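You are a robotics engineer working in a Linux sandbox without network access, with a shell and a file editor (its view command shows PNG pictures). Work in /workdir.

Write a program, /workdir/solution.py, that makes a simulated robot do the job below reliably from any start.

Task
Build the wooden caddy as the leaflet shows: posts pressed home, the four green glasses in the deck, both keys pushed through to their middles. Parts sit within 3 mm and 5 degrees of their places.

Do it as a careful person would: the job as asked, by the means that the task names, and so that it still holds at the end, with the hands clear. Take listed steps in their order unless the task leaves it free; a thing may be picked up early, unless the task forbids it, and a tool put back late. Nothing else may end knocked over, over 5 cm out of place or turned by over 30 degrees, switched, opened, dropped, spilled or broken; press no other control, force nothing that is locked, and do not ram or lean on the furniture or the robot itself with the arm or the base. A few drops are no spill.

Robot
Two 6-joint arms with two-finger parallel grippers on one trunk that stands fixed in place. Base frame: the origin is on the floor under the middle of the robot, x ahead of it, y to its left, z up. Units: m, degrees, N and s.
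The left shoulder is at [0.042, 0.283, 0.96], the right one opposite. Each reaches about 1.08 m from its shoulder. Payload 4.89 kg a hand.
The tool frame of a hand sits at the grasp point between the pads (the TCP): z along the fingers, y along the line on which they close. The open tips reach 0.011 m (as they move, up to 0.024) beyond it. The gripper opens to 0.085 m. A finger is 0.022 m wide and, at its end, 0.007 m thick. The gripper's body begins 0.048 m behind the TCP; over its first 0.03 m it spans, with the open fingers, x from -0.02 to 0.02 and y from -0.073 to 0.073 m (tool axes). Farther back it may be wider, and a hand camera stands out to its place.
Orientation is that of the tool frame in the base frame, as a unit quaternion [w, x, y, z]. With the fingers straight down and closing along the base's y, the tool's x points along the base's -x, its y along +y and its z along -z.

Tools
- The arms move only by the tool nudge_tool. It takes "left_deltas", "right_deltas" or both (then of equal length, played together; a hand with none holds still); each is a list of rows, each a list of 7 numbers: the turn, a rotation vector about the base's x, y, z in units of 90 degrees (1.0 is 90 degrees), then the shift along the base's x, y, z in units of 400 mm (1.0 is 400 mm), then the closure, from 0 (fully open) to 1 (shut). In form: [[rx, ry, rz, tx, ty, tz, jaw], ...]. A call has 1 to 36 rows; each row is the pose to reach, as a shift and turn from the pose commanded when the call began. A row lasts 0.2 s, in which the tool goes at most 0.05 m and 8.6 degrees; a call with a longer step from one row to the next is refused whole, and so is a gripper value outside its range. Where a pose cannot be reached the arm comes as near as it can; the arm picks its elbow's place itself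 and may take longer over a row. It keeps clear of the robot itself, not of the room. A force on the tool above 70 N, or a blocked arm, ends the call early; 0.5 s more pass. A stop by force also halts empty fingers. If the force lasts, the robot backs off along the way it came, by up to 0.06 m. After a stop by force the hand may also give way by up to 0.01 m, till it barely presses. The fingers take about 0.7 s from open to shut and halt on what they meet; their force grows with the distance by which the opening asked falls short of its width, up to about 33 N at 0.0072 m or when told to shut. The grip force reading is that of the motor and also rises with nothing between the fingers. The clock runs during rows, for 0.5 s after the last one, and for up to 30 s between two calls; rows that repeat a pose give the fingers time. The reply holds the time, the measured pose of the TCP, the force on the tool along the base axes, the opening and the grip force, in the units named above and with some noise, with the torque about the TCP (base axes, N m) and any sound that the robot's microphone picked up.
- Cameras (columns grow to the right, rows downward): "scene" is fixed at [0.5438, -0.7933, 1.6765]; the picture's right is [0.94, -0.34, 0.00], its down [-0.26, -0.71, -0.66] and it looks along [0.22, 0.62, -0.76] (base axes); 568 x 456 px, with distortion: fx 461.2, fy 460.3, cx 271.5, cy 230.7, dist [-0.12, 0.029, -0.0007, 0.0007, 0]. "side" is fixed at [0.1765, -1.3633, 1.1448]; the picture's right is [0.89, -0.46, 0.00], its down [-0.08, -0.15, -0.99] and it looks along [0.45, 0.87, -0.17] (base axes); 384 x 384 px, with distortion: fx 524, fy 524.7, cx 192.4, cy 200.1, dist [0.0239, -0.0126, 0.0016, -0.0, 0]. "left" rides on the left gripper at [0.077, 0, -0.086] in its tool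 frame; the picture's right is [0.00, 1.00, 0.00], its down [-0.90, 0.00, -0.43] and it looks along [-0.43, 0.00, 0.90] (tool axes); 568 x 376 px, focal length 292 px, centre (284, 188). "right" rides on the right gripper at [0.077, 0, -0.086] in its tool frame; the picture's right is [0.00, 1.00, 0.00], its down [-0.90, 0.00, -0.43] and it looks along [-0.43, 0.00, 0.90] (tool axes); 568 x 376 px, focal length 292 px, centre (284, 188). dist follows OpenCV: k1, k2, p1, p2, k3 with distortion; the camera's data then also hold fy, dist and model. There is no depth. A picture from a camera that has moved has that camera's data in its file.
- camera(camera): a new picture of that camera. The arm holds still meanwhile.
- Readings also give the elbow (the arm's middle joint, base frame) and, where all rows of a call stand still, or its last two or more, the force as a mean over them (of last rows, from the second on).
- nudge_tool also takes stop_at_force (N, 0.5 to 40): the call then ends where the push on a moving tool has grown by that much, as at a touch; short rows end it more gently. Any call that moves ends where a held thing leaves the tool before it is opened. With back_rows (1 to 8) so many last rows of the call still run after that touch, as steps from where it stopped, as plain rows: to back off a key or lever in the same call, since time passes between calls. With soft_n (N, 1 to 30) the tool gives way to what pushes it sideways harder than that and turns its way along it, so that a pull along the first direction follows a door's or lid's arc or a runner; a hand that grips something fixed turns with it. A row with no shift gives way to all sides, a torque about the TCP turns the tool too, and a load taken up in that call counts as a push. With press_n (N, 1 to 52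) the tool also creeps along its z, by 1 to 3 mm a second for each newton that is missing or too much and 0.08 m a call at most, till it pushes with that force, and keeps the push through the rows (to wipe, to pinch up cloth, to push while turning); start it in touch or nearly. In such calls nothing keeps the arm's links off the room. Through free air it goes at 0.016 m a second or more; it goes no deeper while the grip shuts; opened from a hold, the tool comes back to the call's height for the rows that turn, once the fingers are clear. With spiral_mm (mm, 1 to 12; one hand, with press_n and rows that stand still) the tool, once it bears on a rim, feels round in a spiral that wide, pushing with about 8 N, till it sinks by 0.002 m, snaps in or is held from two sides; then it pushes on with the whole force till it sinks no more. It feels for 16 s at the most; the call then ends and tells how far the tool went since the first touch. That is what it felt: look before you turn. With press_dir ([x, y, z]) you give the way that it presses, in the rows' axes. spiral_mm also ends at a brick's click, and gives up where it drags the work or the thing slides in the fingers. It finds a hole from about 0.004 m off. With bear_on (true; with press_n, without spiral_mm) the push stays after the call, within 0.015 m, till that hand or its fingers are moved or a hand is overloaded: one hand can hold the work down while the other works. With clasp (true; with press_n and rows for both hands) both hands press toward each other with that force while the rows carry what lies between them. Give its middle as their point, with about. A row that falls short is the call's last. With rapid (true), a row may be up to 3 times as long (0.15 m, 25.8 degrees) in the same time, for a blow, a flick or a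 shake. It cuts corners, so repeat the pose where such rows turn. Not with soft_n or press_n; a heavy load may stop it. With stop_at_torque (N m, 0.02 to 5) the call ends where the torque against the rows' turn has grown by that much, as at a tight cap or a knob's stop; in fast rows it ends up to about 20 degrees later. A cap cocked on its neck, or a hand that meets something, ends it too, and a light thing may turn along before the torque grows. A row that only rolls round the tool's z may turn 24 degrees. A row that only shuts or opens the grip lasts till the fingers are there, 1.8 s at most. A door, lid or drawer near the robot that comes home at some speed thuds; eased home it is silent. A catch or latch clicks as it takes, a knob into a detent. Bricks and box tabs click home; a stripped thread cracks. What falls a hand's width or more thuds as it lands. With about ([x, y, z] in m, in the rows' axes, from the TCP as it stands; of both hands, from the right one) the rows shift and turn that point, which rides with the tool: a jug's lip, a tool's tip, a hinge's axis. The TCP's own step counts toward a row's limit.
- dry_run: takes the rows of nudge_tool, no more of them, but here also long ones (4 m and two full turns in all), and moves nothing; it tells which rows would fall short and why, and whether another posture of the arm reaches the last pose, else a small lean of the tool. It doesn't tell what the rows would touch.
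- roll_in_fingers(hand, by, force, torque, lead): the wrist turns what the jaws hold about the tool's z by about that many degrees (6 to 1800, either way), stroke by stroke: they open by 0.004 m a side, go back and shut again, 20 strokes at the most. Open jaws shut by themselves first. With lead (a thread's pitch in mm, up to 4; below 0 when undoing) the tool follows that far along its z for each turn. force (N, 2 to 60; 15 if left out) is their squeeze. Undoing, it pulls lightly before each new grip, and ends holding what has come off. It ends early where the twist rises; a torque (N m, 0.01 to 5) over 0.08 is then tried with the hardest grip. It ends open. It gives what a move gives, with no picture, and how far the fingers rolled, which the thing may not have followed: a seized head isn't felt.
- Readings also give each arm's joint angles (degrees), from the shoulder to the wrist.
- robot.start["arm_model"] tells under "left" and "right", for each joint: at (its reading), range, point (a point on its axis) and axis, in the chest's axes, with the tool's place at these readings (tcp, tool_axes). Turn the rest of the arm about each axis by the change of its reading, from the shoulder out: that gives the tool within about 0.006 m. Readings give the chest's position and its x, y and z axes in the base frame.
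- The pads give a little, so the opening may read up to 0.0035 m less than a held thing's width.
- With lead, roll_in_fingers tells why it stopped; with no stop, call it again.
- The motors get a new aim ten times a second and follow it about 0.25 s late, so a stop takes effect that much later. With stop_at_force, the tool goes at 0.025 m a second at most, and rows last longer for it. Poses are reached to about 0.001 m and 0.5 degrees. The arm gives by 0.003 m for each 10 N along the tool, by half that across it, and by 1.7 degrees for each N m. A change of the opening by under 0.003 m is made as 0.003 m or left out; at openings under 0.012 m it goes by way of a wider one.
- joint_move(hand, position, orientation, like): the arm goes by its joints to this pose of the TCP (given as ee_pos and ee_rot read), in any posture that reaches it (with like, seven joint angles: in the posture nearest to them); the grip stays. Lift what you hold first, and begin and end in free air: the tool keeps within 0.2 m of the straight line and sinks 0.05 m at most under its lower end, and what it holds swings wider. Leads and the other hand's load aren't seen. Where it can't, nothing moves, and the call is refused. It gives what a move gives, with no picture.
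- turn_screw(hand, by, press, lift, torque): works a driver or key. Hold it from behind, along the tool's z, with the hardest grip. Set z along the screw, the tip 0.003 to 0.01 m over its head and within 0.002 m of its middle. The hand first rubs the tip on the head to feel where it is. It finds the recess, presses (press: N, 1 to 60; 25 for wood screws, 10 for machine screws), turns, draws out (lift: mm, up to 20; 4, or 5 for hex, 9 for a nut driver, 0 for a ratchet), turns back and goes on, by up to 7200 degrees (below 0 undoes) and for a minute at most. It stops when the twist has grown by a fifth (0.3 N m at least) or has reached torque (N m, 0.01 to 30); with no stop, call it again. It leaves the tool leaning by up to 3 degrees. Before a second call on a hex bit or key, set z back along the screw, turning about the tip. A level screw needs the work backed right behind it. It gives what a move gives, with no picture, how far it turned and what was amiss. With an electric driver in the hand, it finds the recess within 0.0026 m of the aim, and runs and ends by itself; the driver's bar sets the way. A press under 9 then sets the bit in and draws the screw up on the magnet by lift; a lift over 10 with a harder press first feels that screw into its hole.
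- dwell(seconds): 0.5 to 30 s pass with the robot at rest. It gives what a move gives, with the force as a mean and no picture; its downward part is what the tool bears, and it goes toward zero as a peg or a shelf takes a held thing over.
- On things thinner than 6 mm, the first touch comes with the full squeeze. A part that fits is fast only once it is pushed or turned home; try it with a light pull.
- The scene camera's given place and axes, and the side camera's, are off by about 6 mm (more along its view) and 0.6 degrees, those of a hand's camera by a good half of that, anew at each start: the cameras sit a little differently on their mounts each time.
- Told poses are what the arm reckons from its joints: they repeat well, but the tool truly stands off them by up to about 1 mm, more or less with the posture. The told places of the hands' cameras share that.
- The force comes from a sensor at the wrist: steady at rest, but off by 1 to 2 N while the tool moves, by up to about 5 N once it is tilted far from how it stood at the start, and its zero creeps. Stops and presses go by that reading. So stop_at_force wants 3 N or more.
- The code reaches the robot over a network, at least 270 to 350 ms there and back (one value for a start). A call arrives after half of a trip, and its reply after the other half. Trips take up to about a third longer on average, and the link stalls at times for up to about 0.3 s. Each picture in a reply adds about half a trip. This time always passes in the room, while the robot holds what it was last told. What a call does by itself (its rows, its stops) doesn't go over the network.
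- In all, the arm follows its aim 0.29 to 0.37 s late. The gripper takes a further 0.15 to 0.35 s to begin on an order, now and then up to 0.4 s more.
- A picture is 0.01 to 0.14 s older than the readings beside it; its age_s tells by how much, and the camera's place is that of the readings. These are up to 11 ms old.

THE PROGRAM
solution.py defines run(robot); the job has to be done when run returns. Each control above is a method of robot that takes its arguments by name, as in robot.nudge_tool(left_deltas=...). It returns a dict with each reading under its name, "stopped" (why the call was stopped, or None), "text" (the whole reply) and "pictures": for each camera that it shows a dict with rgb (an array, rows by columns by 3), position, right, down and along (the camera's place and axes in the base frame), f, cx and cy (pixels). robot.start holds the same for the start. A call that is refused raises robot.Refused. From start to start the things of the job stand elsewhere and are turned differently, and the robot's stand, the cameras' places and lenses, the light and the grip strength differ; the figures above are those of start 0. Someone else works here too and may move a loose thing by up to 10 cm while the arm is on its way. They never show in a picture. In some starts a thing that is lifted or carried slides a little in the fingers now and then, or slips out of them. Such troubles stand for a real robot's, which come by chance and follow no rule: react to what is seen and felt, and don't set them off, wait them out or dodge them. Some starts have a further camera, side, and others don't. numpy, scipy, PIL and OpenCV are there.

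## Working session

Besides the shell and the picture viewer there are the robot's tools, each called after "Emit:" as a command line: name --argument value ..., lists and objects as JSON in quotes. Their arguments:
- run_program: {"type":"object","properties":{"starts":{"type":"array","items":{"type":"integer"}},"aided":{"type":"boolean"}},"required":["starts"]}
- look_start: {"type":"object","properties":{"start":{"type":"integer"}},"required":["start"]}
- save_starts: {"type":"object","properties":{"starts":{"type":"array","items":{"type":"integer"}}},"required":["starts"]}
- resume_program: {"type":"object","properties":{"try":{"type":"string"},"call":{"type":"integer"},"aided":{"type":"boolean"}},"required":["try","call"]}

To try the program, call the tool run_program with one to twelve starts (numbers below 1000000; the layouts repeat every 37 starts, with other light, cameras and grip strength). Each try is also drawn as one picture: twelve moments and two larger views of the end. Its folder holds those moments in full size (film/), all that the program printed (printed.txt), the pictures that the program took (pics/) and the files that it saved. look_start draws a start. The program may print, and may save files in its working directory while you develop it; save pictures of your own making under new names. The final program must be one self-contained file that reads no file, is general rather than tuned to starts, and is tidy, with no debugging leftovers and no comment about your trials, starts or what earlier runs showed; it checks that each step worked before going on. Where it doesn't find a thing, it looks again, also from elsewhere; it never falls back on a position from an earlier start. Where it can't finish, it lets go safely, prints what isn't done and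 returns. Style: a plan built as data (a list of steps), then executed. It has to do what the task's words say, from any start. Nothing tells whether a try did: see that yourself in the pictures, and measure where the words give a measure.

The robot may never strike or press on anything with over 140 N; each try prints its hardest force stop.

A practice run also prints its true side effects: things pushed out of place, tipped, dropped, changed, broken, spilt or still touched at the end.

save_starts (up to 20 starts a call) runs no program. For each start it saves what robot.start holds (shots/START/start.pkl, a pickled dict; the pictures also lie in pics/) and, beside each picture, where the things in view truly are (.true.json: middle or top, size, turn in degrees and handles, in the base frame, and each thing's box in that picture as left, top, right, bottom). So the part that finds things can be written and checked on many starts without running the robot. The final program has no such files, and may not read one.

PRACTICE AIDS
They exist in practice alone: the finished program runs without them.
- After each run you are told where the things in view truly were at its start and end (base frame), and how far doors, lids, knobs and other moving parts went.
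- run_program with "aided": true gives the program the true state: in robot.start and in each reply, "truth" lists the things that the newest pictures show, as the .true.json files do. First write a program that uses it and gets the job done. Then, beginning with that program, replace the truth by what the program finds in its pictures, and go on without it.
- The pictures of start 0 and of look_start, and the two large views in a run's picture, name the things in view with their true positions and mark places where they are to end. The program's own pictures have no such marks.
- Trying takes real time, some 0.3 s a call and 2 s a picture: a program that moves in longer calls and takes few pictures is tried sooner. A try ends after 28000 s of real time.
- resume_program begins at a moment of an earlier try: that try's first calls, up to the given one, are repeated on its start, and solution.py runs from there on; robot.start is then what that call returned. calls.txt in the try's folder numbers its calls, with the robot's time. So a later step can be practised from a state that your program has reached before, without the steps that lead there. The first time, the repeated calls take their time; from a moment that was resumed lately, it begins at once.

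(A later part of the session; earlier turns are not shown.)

View /workdir/v/m.png

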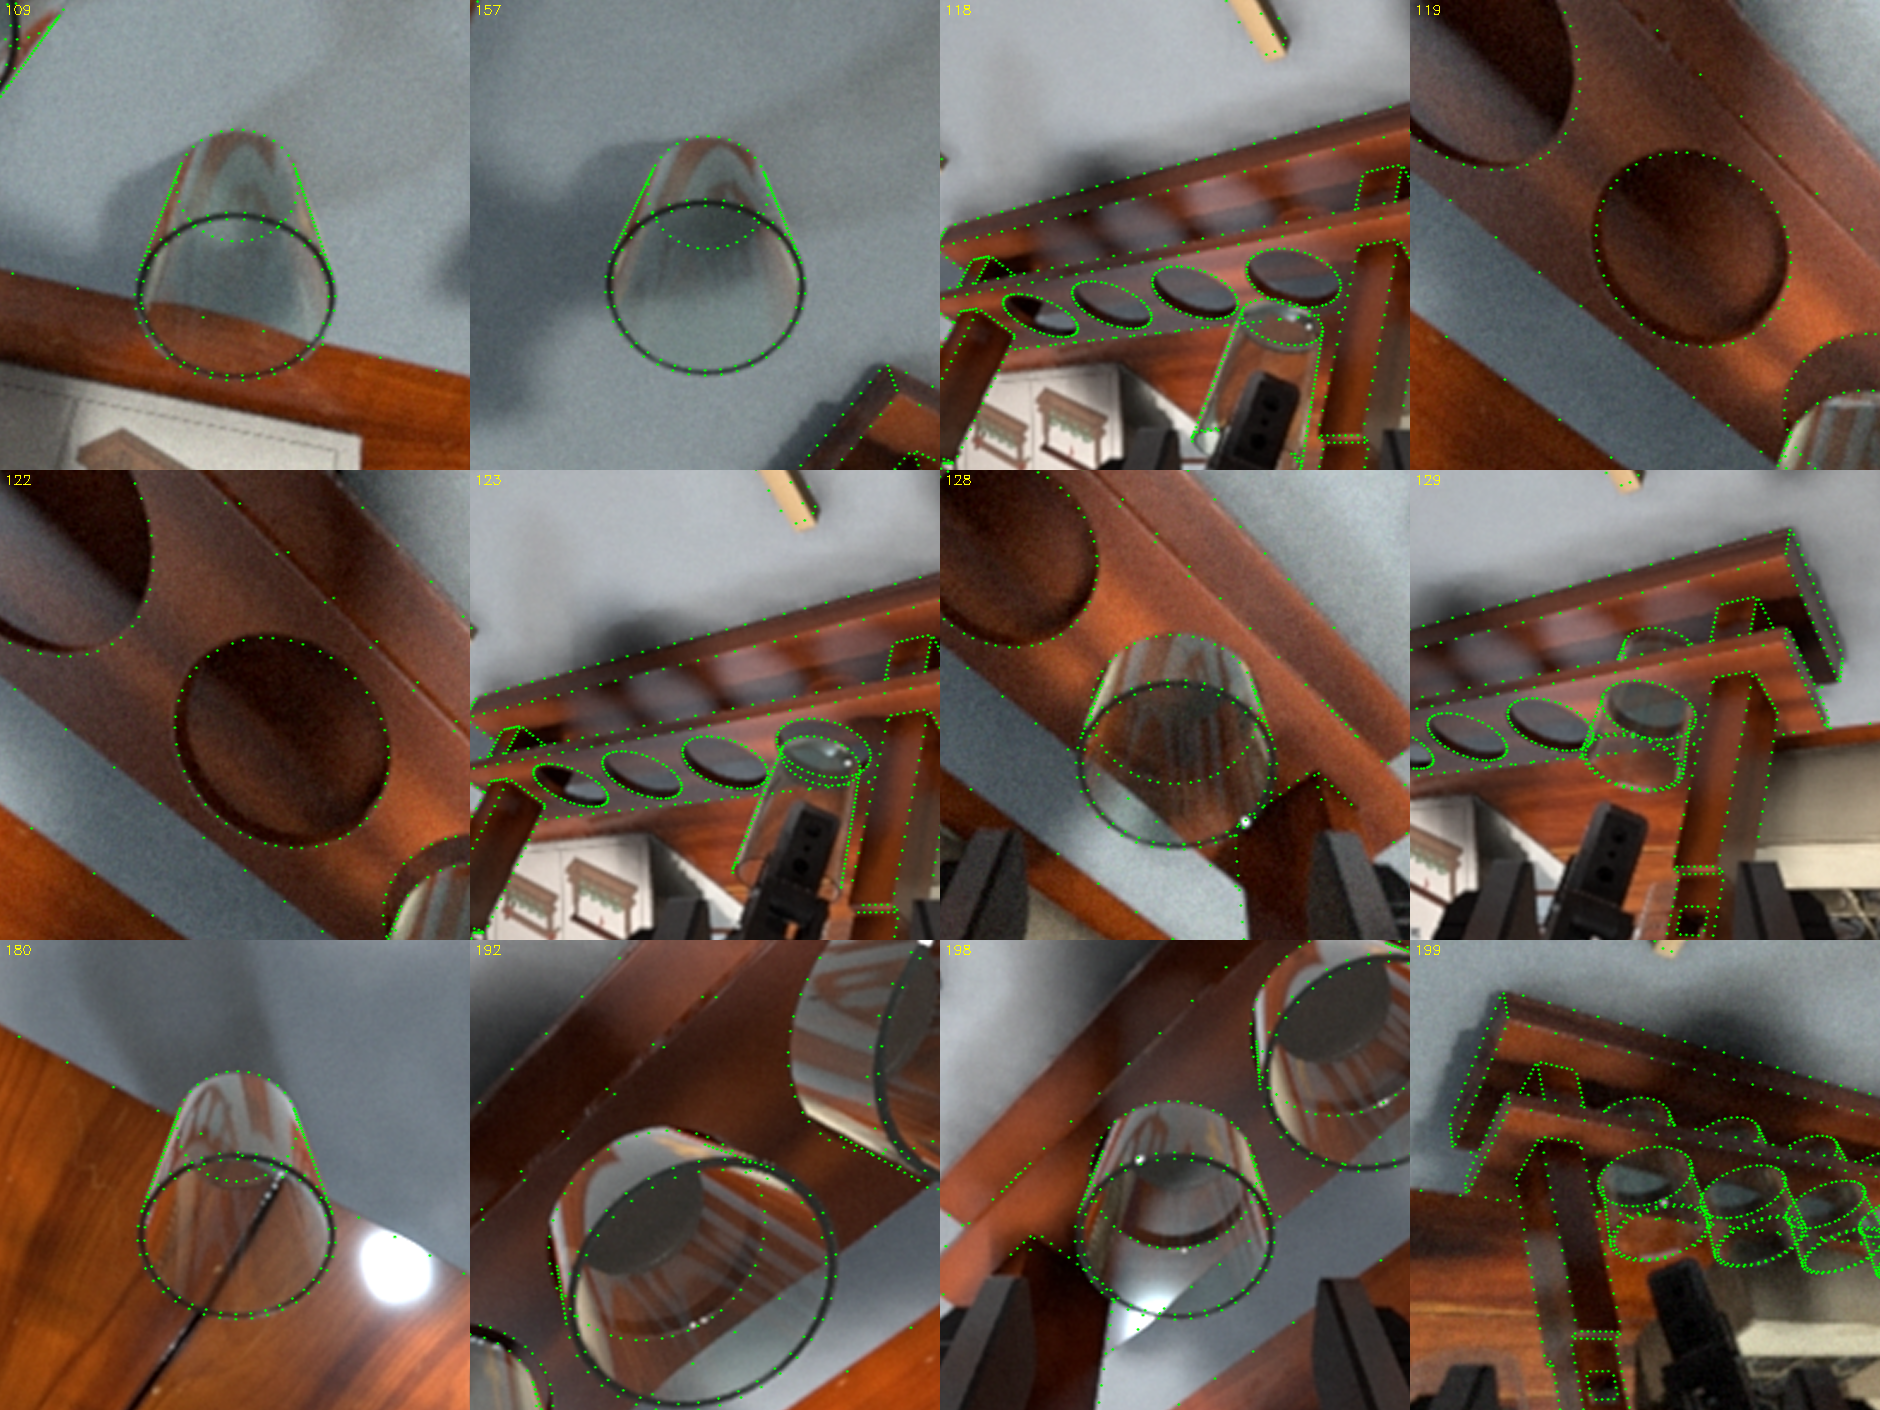

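```bash
cd /workdir; ls; wc -l src/*.py dev/*.py; cat src/p1_geometry.py
```

```text
dev
pics
runs
shots
solution.py
src
start0
v
   285 src/p1_geometry.py
   331 src/p2_arm.py
   370 src/p3_vision.py
   389 src/p4_job.py
    14 dev/a.py
    22 dev/b.py
    34 dev/base0.py
    37 dev/base1.py
    43 dev/base2.py
    20 dev/c.py
    37 dev/collect.py
    21 dev/e1.py
    41 dev/hooks.py
    12 dev/k.py
    38 dev/lib.py
    16 dev/mont.py
     7 dev/rec.py
    30 dev/rect.py
    44 dev/replay.py
    10 dev/show.py
     9 dev/show2.py
    11 dev/t1.py
    38 dev/t2.py
    25 dev/t3.py
    20 dev/t4.py
    33 dev/t5.py
    20 dev/t6.py
     9 dev/t7.py
    21 dev/t8.py
     6 dev/t9.py
  1993 total
"""Builds the wooden glass caddy: posts, deck, glasses, handle, keys.

The parts are found by matching their known shapes to the hand cameras' pictures. Each step of
PLAN picks a part, measures how it lies in the fingers, fits it and checks the result by sight.
"""
import itertools
from dataclasses import dataclass
from functools import cached_property

import cv2
import numpy as np
from scipy.spatial.transform import Rotation

MM = 0.001
X, Y, Z = np.eye(3)


class Trouble(Exception):
    """An attempt did not work; the step may be tried anew."""


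# ------------------------------------------------------------------ poses (4 x 4 matrices)

def frame(axes=np.eye(3), origin=np.zeros(3)):
    axes, origin = np.asarray(axes, float), np.asarray(origin, float)
    pose = np.zeros(np.broadcast_shapes(axes.shape[:-2], origin.shape[:-1]) + (4, 4))
    pose[..., :3, :3], pose[..., :3, 3], pose[..., 3, 3] = axes, origin, 1
    return pose


def shift(vector):
    return frame(origin=vector)


def matrix(rotvec):
    return Rotation.from_rotvec(rotvec).as_matrix()


def rotvec(axes):
    return Rotation.from_matrix(axes).as_rotvec()


def turn(axis, degrees):
    return frame(matrix(np.multiply.outer(np.radians(degrees), axis)))


def inverse(pose):
    back = np.swapaxes(pose[..., :3, :3], -1, -2)
    return frame(back, -(back @ pose[..., :3, 3:])[..., 0])


def rotate(pose, vectors):
    return vectors @ np.swapaxes(pose[..., :3, :3], -1, -2)


def apply(pose, points):
    origin = pose[..., :3, 3]
    return rotate(pose, points) + (origin if np.ndim(points) == 1 else origin[..., None, :])


def norm(vectors):
    return np.sqrt(np.einsum("...i,...i", vectors, vectors))


def unit(vectors):
    return vectors / np.maximum(norm(vectors), 1e-12)[..., None]


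def nudged(pose, step):
    """The pose turned about its own origin by step[:3] and shifted by step[3:] (base axes)."""
    return frame(matrix(step[..., :3]) @ pose[..., :3, :3], pose[..., :3, 3] + step[..., 3:])


def step_between(start, end):
    spin = rotvec(end[..., :3, :3] @ np.swapaxes(start[..., :3, :3], -1, -2))
    return np.concatenate([spin, end[..., :3, 3] - start[..., :3, 3]], -1)


def heading(azimuth, elevation=0.0):
    azimuth, elevation = np.broadcast_arrays(np.radians(azimuth), np.radians(elevation))
    flat = np.cos(elevation)
    return np.stack([flat * np.cos(azimuth), flat * np.sin(azimuth), np.sin(elevation)], -1)


def azimuth_of(vector):
    return np.degrees(np.arctan2(vector[..., 1], vector[..., 0]))


def grid(*axes):
    """All combinations of the given values, one column for each axis."""
    return np.stack(np.meshgrid(*axes, indexing="ij"), -1).reshape(-1, len(axes)).astype(float)


# ------------------------------------------------------------------ shapes
# A shape's x runs along its length, y across its width and z through its thickness. Its
# stances are the ways it can rest on a floor: a pose, and the height of its clearest edges.

UPRIGHT = turn(Y, -90)


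def box(x, y, z):
    """Middle and half size of a box given by its ranges in mm."""
    ranges = np.array([x, y, z], float) * MM
    return np.array([ranges.mean(1), np.abs(ranges[:, 1] - ranges[:, 0]) / 2])


def box_points(solid, spacing):
    middle, half = solid
    cells = grid(*[np.linspace(-1, 1, int(np.ceil(2 * h / spacing)) + 1) for h in half])
    return middle + half * cells[np.abs(cells).max(1) == 1]


def box_distance(solid, points):
    outside = np.abs(points - solid[0]) - solid[1]
    return norm(np.maximum(outside, 0)) + np.minimum(outside.max(-1), 0)


def box_blocks(solid, eye, points):
    """Which of the sight lines from the eye to the points pass through the box."""
    rays = points - eye
    rays = np.where(np.abs(rays) < 1e-9, 1e-9, rays)
    first, second = (solid[0] - solid[1] - eye) / rays, (solid[0] + solid[1] - eye) / rays
    enter, leave = np.minimum(first, second).max(-1), np.maximum(first, second).min(-1)
    return (enter < leave) & (enter < 1) & (leave > 0)


def balls_block(middles, radii, eyes, points):
    """Which of the sight lines from the eyes to the points pass through one of the balls."""
    rays, centres = (points - eyes)[..., None, :], middles - eyes[..., None, :]
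    along = np.clip((unit(rays) * centres).sum(-1), 0, norm(rays))
    return (norm(unit(rays) * along[..., None] - centres) < radii).any(-1)


def loft(sections, middle=(0, 0, 0)):
    """Edges (start, end, two normals, way into the wood) of a bar with sections (x, half y, half z)."""
    corners = [(1, 1), (-1, 1), (-1, -1), (1, -1)]
    rings = (np.array([[(x, w * a, t * b) for a, b in corners] for x, w, t in sections]) + middle) * MM
    rise = np.diff(rings, axis=0)
    faces = np.stack([unit(rise[:, k, :1] * out - (rise[:, k] @ out)[:, None] * X)
                      for k, out in enumerate([Z, -Y, -Z, Y])], 1)
    edges = []
    for k in range(4):
        before = -X
        for i, normal in enumerate([*faces[:, k], X]):
            if norm(normal) < 0.5:
                continue
            if normal @ before < 0.99:
                edges.append((rings[i, k], rings[i, (k + 1) % 4], before, normal))
            if i < len(faces) and norm(faces[i, k - 1]) > 0.5 and rise[i, k, 0] > 0:
                edges.append((rings[i, k], rings[i + 1, k], normal, faces[i, k - 1]))
            before = normal
    for i, k in itertools.product(range(len(rise)), range(4)):
        if rise[i, k, 0] == 0:
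            edges.append((rings[i, k], rings[i + 1, k], faces[i, 1], corners[k][1] * Z))
    return [(*edge, -unit(edge[2] + edge[3])) for edge in edges]


def opening(middle, first, second, normal, sides=4):
    """Edges of a hole's rim with the half axes first and second: square, or round with many sides."""
    angles = (np.arange(sides + 1) + 0.5) * 2 * np.pi / sides
    ring = (np.outer(np.cos(angles), first) + np.outer(np.sin(angles), second)) / np.cos(np.pi / sides)
    return [((a + middle) * MM, (b + middle) * MM, normal, normal, unit(a + b)) for a, b in zip(ring, ring[1:])]


class Wooden:
    """A shape with sharp edges, sampled for matching, and boxes that stand for its bulk."""

    def __init__(self, name, colour, width, edges, solids, spacing):
        self.name, self.colour, self.width, self.solids = name, colour, width, solids
        samples = []
        for start, end, *ways in edges:
            length = norm(end - start)
            count = int(np.ceil(min(length / spacing, np.sqrt(8 * length / spacing))))
            for along in (np.arange(count) + 0.75) / (count + 0.5):
                samples.append([start + along * (end - start), unit(end - start), *ways])
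        self.points, self.tangents, *self.normals, self.inward = np.swapaxes(samples, 0, 1)
        self.skin = np.vstack([box_points(solid, 12 * MM) for solid in solids])
        self.half = np.abs(self.skin).max(0)
        self.stances = [(shift(solids[0][1] * Z), 2 * solids[0][1][2])]

    def outline(self, eye):
        """Points and tangents of the edges that face the eye, and the way inward from each (own axes)."""
        sight = unit(eye - self.points)
        one, other = ((sight * normal).sum(-1) for normal in self.normals)
        least = np.minimum(one, other)
        clear = (np.maximum(one, other) > 0.1) & ((least < 0) | (least > 0.2))
        return self.points[clear], self.tangents[clear], self.inward[clear]

    def distance(self, points):
        return np.min([box_distance(solid, points) for solid in self.solids], 0)


class Glass:
    """A tapered shot glass with its mouth toward +x."""
    name, colour, width, solids = "glass", "green", 46 * MM, []
    HALF, MOUTH, FOOT, WALL = 32 * MM, 23 * MM, 18.7 * MM, 1.6 * MM
    TAPER = np.degrees(np.arctan((MOUTH - FOOT) / (2 * HALF)))

    def __init__(self):
        self.half = np.array([self.HALF, self.MOUTH, self.MOUTH])
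        self.skin = np.vstack([x * X + self.radius(x) * self.spokes(np.arange(0, 360, 30))
                               for x in np.linspace(-1, 1, 5) * self.HALF])
        self.stances = [(shift(self.HALF * Z) @ UPRIGHT, 2 * self.HALF),
                        (shift(self.radius(0) * Z) @ turn(Y, -self.TAPER), self.radius(0))]

    @staticmethod
    def spokes(degrees):
        return np.roll(heading(degrees), 1, axis=-1)

    def radius(self, x):
        return (self.MOUTH + self.FOOT) / 2 + (self.MOUTH - self.FOOT) / 2 * np.clip(x / self.HALF, -1, 1)

    def outline(self, eye):
        """The rim, the foot and the two flanks, in the same form as a wooden shape's edges."""
        spokes = self.spokes(np.arange(0, 360, 10))
        rings = [(self.HALF, self.MOUTH), (self.HALF, self.MOUTH - self.WALL), (-self.HALF, self.FOOT)]
        lines = [(x * X + radius * spokes, np.cross(X, spokes), -2 * (np.sign(x) * X + spokes)) for x, radius in rings]
        cosine = (self.radius(0) + eye[0] * np.tan(np.radians(self.TAPER))) / max(norm(eye[1:]), 1e-6)
        for side in (1, -1) if abs(cosine) < 0.9 else ():
            spoke = self.spokes(azimuth_of(eye[1:]) + side * np.degrees(np.arccos(cosine)))
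            points = np.linspace(self.FOOT * spoke - self.HALF * X, self.MOUTH * spoke + self.HALF * X, 30)
            lines.append(np.broadcast_arrays(points, unit(points[1] - points[0]), -spoke))
        return np.concatenate(lines, 1)

    def distance(self, points):
        along = points[..., 0]
        outside = np.stack([np.abs(along) - self.HALF, norm(points[..., 1:]) - self.radius(along)], -1)
        return norm(np.maximum(outside, 0)) + np.minimum(outside.max(-1), 0)


def plank(name, width, thickness, holes, feet=0):
    """A board of the caddy's length with holes (x, half length, half width, sides), in mm."""
    w, t = width / 2, thickness / 2
    edges = loft([(-163, w, t - feet / 2), (163, w, t - feet / 2)], feet / 2 * Z)
    for (x, a, b, sides), up in itertools.product(holes, (Z, -Z)):
        edges += opening(x * X + t * up, a * X, b * Y, up, sides)
    return Wooden(name, "wood", width * MM, edges, [box((-163, 163), (-w, w), (-t, t))], 3.5 * MM)


def work_board():
    """The grey board with the three strips on which deck, handle and keys are laid out."""
    solids = [box((-330, 330), (-170, 170), (-4.5, 4.5)), box((195, 315), (-124, -96), (4.5, 14.5)),
              box((107, 117), (14, 146), (4.5, 14.5)), box((-117, -107), (14, 146), (4.5, 14.5))]
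    edges = []
    for middle, (length, w, t) in np.array(solids) / MM:
        edges += loft([(-length, w, t), (length, w, t)], middle)
    return Wooden("board", "grey", 340 * MM, edges, [*solids, box((-330, 330), (-170, 170), (-14.5, 4.5))], 6 * MM)


POST_PLACES = (-136, 136)
GLASS_PLACES = (-87, -29, 29, 87)
BOARD = work_board()
BASE = plank("base", 80, 20, [(x, 9.3, 12.3, 4) for x in POST_PLACES], feet=2)
DECK = plank("deck", 58, 8, [(x, 9.6, 15.6, 4) for x in POST_PLACES] + [(x, 22.4, 22.4, 24) for x in GLASS_PLACES])
HANDLE = plank("handle", 30, 12, [(x, 9.6, 9.6, 4) for x in POST_PLACES])
POST = Wooden(
    "post", "wood", 30 * MM,
    loft([(-86, 11, 8), (-85, 12, 9), (-73, 12, 9), (-73, 24, 9), (-47, 24, 9), (-47, 15, 9), (49, 15, 9),
          (49, 9, 9), (85, 9, 9), (86, 8, 8)])
    + [edge for side in (Y, -Y) for edge in opening(67 * X + 9 * side, 5.3 * X, 5.3 * Z, side)],
    [box((-86, -73), (-12, 12), (-9, 9)), box((-73, -47), (-24, 24), (-9, 9)),
     box((-47, 49), (-15, 15), (-9, 9)), box((49, 86), (-9, 9), (-9, 9))], 3 * MM)
KEY = Wooden("key", "pale", 10 * MM, loft([(-30, 3.5, 3.5), (-28.5, 5, 5), (28.5, 5, 5), (30, 3.5, 3.5)]),
             [box((-30, 30), (-5, 5), (-5, 5))], 2 * MM)
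GLASS = Glass()


@dataclass(eq=False)
class Part:
    shape: object
    pose: np.ndarray = None
    seat: np.ndarray = None  # its pose on the caddy's base, once it is fitted
    last_seen: np.ndarray = None

    def lose(self):
        self.last_seen, self.pose = self.middle, None

    @property
    def middle(self):
        return self.pose[:3, 3]

    def distance(self, points):
        return self.shape.distance(apply(inverse(self.pose), points))
```

```bash
cd /workdir; cat src/p2_arm.py
```

```text
# ------------------------------------------------------------------ the room

TABLE_HEIGHT = 0.76


class Room:
    """What is known of the table: the board, the parts, and the space behind the board to keep out of."""
    BEHIND = [(shift([0, -0.19, -0.0045]) @ turn(X, -55), box((-700, 700), (-330, 0), (-300, 0))),  # the leaflet
              (np.eye(4), box((-150, 700), (-900, -195), (-10, 70)))]  # the carton

    def __init__(self):
        self.board = Part(BOARD)
        self.parts = []
        self.wary = True  # whether to keep above any place where a missing part might be

    @property
    def table(self):
        return TABLE_HEIGHT if self.board.pose is None else self.board.middle[2] - 4.5 * MM

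    def known(self, but=()):
        return [part for part in [self.board, *self.parts] if part.pose is not None and part not in but]

    def clearance(self, points, radii=0.0, ignore=(), enough=0.05):
        """For each set of balls (points and radii), its least distance to anything, up to enough."""
        radii = np.broadcast_to(radii, points.shape[:-1])
        free = np.minimum(points[..., 2] - radii - self.table, enough)
        if self.board.pose is None:
            return (points[..., 2] - radii - self.table - 0.2).min(-1)
        unseen = [0.19 if part.seat is not None else 0.07 for part in self.parts if part.pose is None]
        if unseen and self.wary:
            free = np.minimum(free, points[..., 2] - radii - self.table - max(unseen))
        for part in self.known(ignore):
            extent = np.abs(part.pose[:3, :3]) @ part.shape.half + enough
            near = points[..., 2] - radii < part.middle[2] + extent[2]
            near[near] = (np.abs(points[near] - part.middle) < extent + radii[near, None]).all(-1)
            if near.any():
                free[near] = np.minimum(free[near], part.distance(points[near]) - radii[near])
        local = apply(inverse(self.board.pose), points)
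        near = local[..., 1] - radii - enough < -BOARD.half[1]
        for pose, solid in self.BEHIND:
            free[near] = np.minimum(free[near], box_distance(solid, apply(inverse(pose), local[near])) - radii[near])
        return free.min(-1)


# ------------------------------------------------------------------ the arms

FULL_GAP = 0.085
DOWN = frame(np.diag([-1.0, 1.0, -1.0]))
CAMERA_MOUNT = shift([0.0769, 0, -0.0862]) @ turn(Y, -25.47) @ turn(Z, 90)
HAND_BALLS = np.array([[0, 0, -98, 39], [0, 0, -125, 41], [0, 0, -155, 43], [0, 0, -190, 45], [0, 0, -230, 50],
                       [0, 0, -255, 50], [82, 0, -97, 31], [55, 0, -128, 22]]) * MM


def tip_reach(gap):
    """How far the finger tips stand beyond the TCP: they swing on links as they close."""
    link = 0.057
    return 0.024 - link + np.sqrt(link ** 2 - (gap / 2 - 0.0062) ** 2)


def finger_solids(gap):
    inner, tip = gap / 2 / MM, tip_reach(gap) / MM
    pieces = [(11, inner, inner + 7.5, tip - 20, tip), (11, inner, inner + 11, tip - 38, tip - 20),
              (14, inner + 1, inner + 20, tip - 50, tip - 37), (20, inner, inner + 31, -80, tip - 44)]
    return [box((-half, half), (side * near, side * far), (back, front))
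            for half, near, far, back, front in pieces for side in (1, -1)] + [box((-20, 20), (-30, 30), (-80, -48))]


def finger_balls(gap):
    pieces = [(4, 10, 14), (6, -10, 16), (14, -38, 26), (14, -65, 28)]
    return np.array([[0, side * (gap / 2 / MM + out), z, radius] for out, z, radius in pieces for side in (1, -1)]) * MM


def eased(count):
    share = np.arange(1, count + 1) / count
    return share * share * (3 - 2 * share)


class Arm:
    """One arm: its kinematics, the pose last commanded, its readings and what it carries."""

    def __init__(self, robot, side, room):
        self.robot, self.side, self.room = robot, side, room
        self.sign = 1 if side == "left" else -1
        self.other = self.load = self.grip = self.reserved = None
        model = robot.start["arm_model"][side]
        joints, across = np.array(model["point"]), np.array(model["axis"][1])
        self.foot = joints[0] + robot.start["chest position"]
        self.upper, self.fore = norm(np.cross(joints[[3, 4]] - joints[[1, 3]], across))
        self.wrist, self.hand = np.abs(np.array(model["axis"][5:]) @ (model["tcp"] - joints[5]))
        self.offset = (joints[6] - joints[0]) @ across
        self.read(robot.start)
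        self.aim, self.opening = self.pose, FULL_GAP
        self.rest = shift([0.42, self.sign * 0.42, 1.08]) @ DOWN
        self.mount, self.grey = CAMERA_MOUNT, np.zeros(2)
        self.camera_bias = robot.start["pictures"][side]["position"] - (self.pose @ CAMERA_MOUNT)[:3, 3]

    def read(self, reply):
        quaternion = np.roll(reply[f"{self.side}_ee_rot"], -1)
        self.pose = frame(Rotation.from_quat(quaternion).as_matrix(), reply[f"{self.side}_ee_pos"])
        self.force = np.array(reply[f"{self.side}_ft_force"])
        self.gap = reply[f"{self.side}_finger_gap"]

    # --- kinematics and clearance

    def solve(self, poses):
        """Joint angles (degrees) and the chain of joint places for tool poses, with the elbow up."""
        tool_x, tool_z = poses[..., :3, 0], poses[..., :3, 2]
        knuckle = poses[..., :3, 3] - self.hand * tool_z
        spoke = knuckle - self.foot
        pan = azimuth_of(spoke) - np.degrees(np.arcsin(np.clip(self.offset / norm(spoke[..., :2]), -1, 1)))
        ahead, across = heading(pan), heading(pan + 90)
        link = unit(np.cross(tool_z, across))
        wrist = knuckle - self.wrist * link
        out, up = ((wrist - self.foot) * ahead).sum(-1), wrist[..., 2] - self.foot[2]
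        cosine = (out ** 2 + up ** 2 - self.upper ** 2 - self.fore ** 2) / (2 * self.upper * self.fore)
        bend = np.arccos(np.clip(cosine, -1, 1))
        lift = np.arctan2(out, up) - np.arctan2(self.fore * np.sin(bend), self.upper + self.fore * np.cos(bend))
        pitch = lift + bend + np.arctan2(link[..., 2], (link * ahead).sum(-1))
        swing = np.arccos(np.clip(-self.sign * (tool_z * across).sum(-1), -1, 1))
        roll = self.sign * np.arctan2((np.cross(link, tool_x) * tool_z).sum(-1), -(link * tool_x).sum(-1))
        angles = np.stack([-self.sign * pan, *np.degrees([lift, bend, pitch, swing, roll])], -1)
        elbow = self.foot + self.upper * heading(pan, 90 - np.degrees(lift))
        return angles, (knuckle, wrist, wrist - self.offset * across, elbow)

    def slack(self, poses):
        """Degrees left to the nearest joint limit or singular posture; negative if out of reach."""
        angles = self.solve(poses)[0]
        return np.minimum(angles - [-100, -60, 20, 20, 22, -168], [100, 105, 150, 235, 158, 168] - angles).min(-1)

    def balls(self, poses, hand=HAND_BALLS):
        """Middles and radii of balls that cover the hand, the wrist and the forearm."""
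        knuckle, wrist, fore, elbow = self.solve(poses)[1]
        links = [(knuckle, wrist, (0.5, 1.1), 0.05), (wrist, fore, (0.5, 1.1), 0.052),
                 (fore, elbow, np.linspace(0.14, 1, 7), 0.06)]
        middles = np.stack([a + share * (b - a) for a, b, shares, _ in links for share in shares], -2)
        radii = [radius for _, _, shares, radius in links for _ in shares]
        return np.concatenate([apply(poses, hand[:, :3]), middles], -2), np.concatenate([hand[:, 3], radii])

    def bulk(self, poses, gap):
        return self.balls(poses, np.vstack([finger_balls(gap), HAND_BALLS]))

    def space(self):
        """Balls that cover the arm where it is, or along the way that is reserved for it."""
        middles, radii = self.bulk(*(self.reserved or (self.aim[None], self.gap)))
        return middles.reshape(-1, 3), np.tile(radii, len(middles))

    def distance_to_other(self, poses, gap):
        middles, radii = self.bulk(poses, gap)
        others, other_radii = self.other.space()
        return (norm(middles[..., None, :] - others) - radii[:, None] - other_radii).min((-1, -2))

    def clearance(self, poses, gap, ignore=(), enough=0.05):
        """Least distance from the room to the fingers or, less a spare, to the rest of the arm."""
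        ignore = [*ignore, self.load]
        fingers = np.vstack([box_points(solid, (8 if solid[1][0] < 12 * MM else 20) * MM)
                             for solid in finger_solids(gap)])
        middles, radii = self.balls(poses)
        return np.minimum(self.room.clearance(apply(poses, fingers), 0, ignore, enough),
                          self.room.clearance(middles, radii + 3 * MM, ignore, enough))

    def travel_clearance(self, poses, gap):
        free = np.minimum(self.clearance(poses, gap), self.distance_to_other(poses, gap) - 0.015)
        if self.load:
            skin = apply(poses @ self.grip, self.load.shape.skin)
            free = np.minimum(free, self.room.clearance(skin, ignore=[self.load]))
            others, radii = self.other.space()
            free = np.minimum(free, (norm(skin[..., ::5, None, :] - others) - radii).min((-1, -2)))
        return free

    # --- routes

    def coordinates(self, pose):
        """Position, lean and a yaw that is unwound like the last joint, so that blends stay in range."""
        axis = np.cross(-Z, pose[:3, 2])
        lean = unit(axis) * np.arctan2(norm(axis), -pose[2, 2])
        yaw = azimuth_of(-matrix(-lean) @ pose[:3, 0])
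        angles = self.solve(pose)[0]
        yaw += 360 * np.round((self.sign * (angles[5] - angles[0]) - yaw) / 360)
        return np.array([*pose[:3, 3], *lean[:2], np.radians(yaw)])

    @staticmethod
    def blend(start, end, speed):
        """Rows of poses between two coordinates; speed is in m a row."""
        change = end - start
        rows = max(norm(change[:3]) / speed, np.degrees(norm(change[3:5]) + abs(change[5])) / 8)
        if rows < 1e-3:
            return np.empty((0, 4, 4))
        points = start + eased(int(np.ceil(1.5 * rows)))[:, None] * change
        return frame(matrix(points[:, 3:] * [1, 1, 0]) @ matrix(points[:, 3:] * Z), points[:, :3]) @ DOWN

    def detours(self, start, end):
        """Lists of corners from start to end: straight, over the top, and by way of nearer places."""
        yield [start, end]
        places = grid([0.4, 0.5, 0.6, 0.7], (start[1] + end[1]) / 2 + np.array([-0.12, 0, 0.12]))
        lowest = min(start[2], end[2])
        for height in sorted({*np.arange(lowest, 1.16, 0.035), max(start[2], end[2])}):
            first, last = (np.array([*c[:2], max(c[2], height), *c[3:]]) for c in (start, end))
            yield [start, first, last, end]
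            yield [start, first, np.array([*first[:3], *last[3:]]), last, end]
            yield [start, first, np.array([*last[:3], *first[3:]]), last, end]
            for place in places:
                before, after = (np.array([*place, height, *c[3:]]) for c in (start, end))
                yield [start, first, (before + after) / 2, last, end]
                yield [start, first, before, after, last, end]
                yield [start, before, after, end]

    def route(self, goal, gap, margin=0.025):
        """Rows of a short, low and free way to the goal, or None."""
        start, end = self.coordinates(self.aim), self.coordinates(goal)
        ends = np.array([self.aim, goal])
        end_free, least_slack = self.travel_clearance(ends, gap), min(self.slack(ends).min(), 0) - 4
        legs = {}

        def leg(a, b):
            key = a.tobytes() + b.tobytes()
            if key not in legs:
                poses = self.blend(a, b, 0.025 if self.load else 0.04)
                good = not len(poses) or self.slack(poses).min() > least_slack
                if good and len(poses):
                    away = norm(poses[:, None, :3, 3] - ends[:, :3, 3])
                    needed = np.minimum((end_free - 1.5 * MM + 0.15 * away).min(1), margin)
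                    good = (self.travel_clearance(poses, gap) >= needed).all()
                legs[key] = poses if good else None
            return legs[key]

        def effort(corners):
            corners = np.array(corners)
            steps, height = np.diff(corners, axis=0), (corners[1:, 2] + corners[:-1, 2]) / 2 - self.room.table
            return (np.hypot(norm(steps[:, :3]), 0.15 * norm(steps[:, 3:])) * (0.1 + height)).sum()

        for corners in sorted(self.detours(start, end), key=effort):
            if all(leg(a, b) is not None for a, b in zip(corners, corners[1:])):
                return np.concatenate([leg(a, b) for a, b in zip(corners, corners[1:])] + [goal[None]])
        return None

    # --- motion

    def play(self, poses, **options):
        """Sends rows of poses and keeps track of the commanded pose. Returns the last reply."""
        for first in range(0, len(poses), 36):
            chunk = np.array(poses[first:first + 36])
            steps = step_between(self.aim, chunk) / np.repeat([np.pi / 2, 0.4], 3)
            rows = [[*map(float, step), float(1 - self.opening / FULL_GAP)] for step in steps]
            reply = self.robot.nudge_tool(**{f"{self.side}_deltas": rows}, **options)
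            self.read(reply)
            self.other.read(reply)
            cut_short = reply["stopped"] or "press_n" in options or "out of reach" in reply["text"]
            self.aim = self.pose if cut_short else chunk[-1]
            if self.load:
                self.load.pose = self.pose @ self.grip
            if cut_short:
                break
        return reply

    def line(self, goal, speed=0.02, rest=0, **options):
        """Moves straight to the goal and stays there for rest rows."""
        step = step_between(self.aim, goal)
        count = max(1, int(np.ceil(max(norm(step[3:]) / speed, np.degrees(norm(step[:3])) / 5))))
        shares = np.minimum(np.arange(1, count + rest + 1) / count, 1)
        return self.play(nudged(self.aim, shares[:, None] * step), **options)

    def go(self, goal):
        """Travels to the goal through free air."""
        rows = self.route(goal, self.gap)
        if rows is None:
            raise Trouble(f"the {self.side} arm has no free way")
        self.play(rows)
        self.check_load()
        if norm(self.pose[:3, 3] - goal[:3, 3]) > 0.008:
            raise Trouble(f"the {self.side} arm stopped short")

    def set_gap(self, opening):
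        if opening != self.opening:
            self.opening = opening
            self.play([self.aim])

    def holds(self, shape):
        return 0.7 * shape.width < self.gap < shape.width + 3 * MM

    def check_load(self):
        if self.load and not self.holds(self.load.shape):
            lost, self.load = self.load, None
            lost.lose()
            raise Trouble(f"the {lost.shape.name} slipped out of the fingers")

    def park(self):
        if norm(self.aim[:3, 3] - self.rest[:3, 3]) > 0.01:
            self.go(self.rest)

    # --- looking

    def viewpoints(self, target, sights, distances):
        """Tool poses that show the target above the fingers, along each sight line with each roll."""
        rolls = turn(Z, np.arange(-180, 180, 22.5))
        sights, distances = np.atleast_2d(sights), np.atleast_1d(distances)
        axes = np.cross(-Z, sights)
        lean = frame(matrix(unit(axes) * np.arctan2(norm(axes), -sights[:, 2])[:, None]), target)
        back = shift(-distances[:, None] * Z) @ turn(X, -5) @ inverse(self.mount)
        return lean[:, None, None] @ rolls @ DOWN @ back[:, None]

    def take_best(self, poses, costs, margin=0.02):
        """Goes to the cheapest of the poses that is in reach and free; False if there is none."""
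        poses, costs = poses.reshape(-1, 4, 4), np.broadcast_to(costs, poses.shape[:-2]).ravel()
        usable = np.flatnonzero((self.slack(poses) > 3) & (poses[:, 2, 2] < -0.2) & np.isfinite(costs))
        usable = usable[np.argsort(costs[usable])]
        for first in range(0, len(usable), 24):
            batch = poses[usable[first:first + 24]]
            for pose in batch[self.travel_clearance(batch, self.gap) > margin][:2]:
                if self.route(pose, self.gap) is not None:
                    self.go(pose)
                    return True
        return False

    def view(self, target, distance, sight=-Z, yaw=None):
        """A picture of the target from as near the wished distance, sight line and yaw as can be."""
        sights = unit(np.vstack([sight] + [sight + size * heading(np.arange(0, 360, 45)) for size in (0.25, 0.5, 0.9)]))
        distances = distance * np.array([1, 1.25, 1.6])
        poses = self.viewpoints(target, sights, distances)
        wished = self.aim[:3, 1] if yaw is None else heading(yaw + 90)
        costs = (2 * norm(sights - sight)[:, None, None] + 2 * np.log(distances)[:, None]
                 + (0.3 if yaw is None else 1.0) * norm(poses[..., :3, 1] - wished) + 0.5 * poses[..., 2, 2])
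        hidden = balls_block(*self.other.bulk(self.other.aim, self.other.gap), (poses @ self.mount)[..., None, :3, 3],
                             target + 0.03 * np.vstack([np.eye(3), -np.eye(3)]))
        if not self.take_best(poses, costs + 3 * hidden.mean(-1)):
            raise Trouble(f"the {self.side} camera cannot get a view")
        return self.look()

    def look(self):
        return Picture(self, self.robot.camera(camera=self.side)["pictures"][self.side])
```

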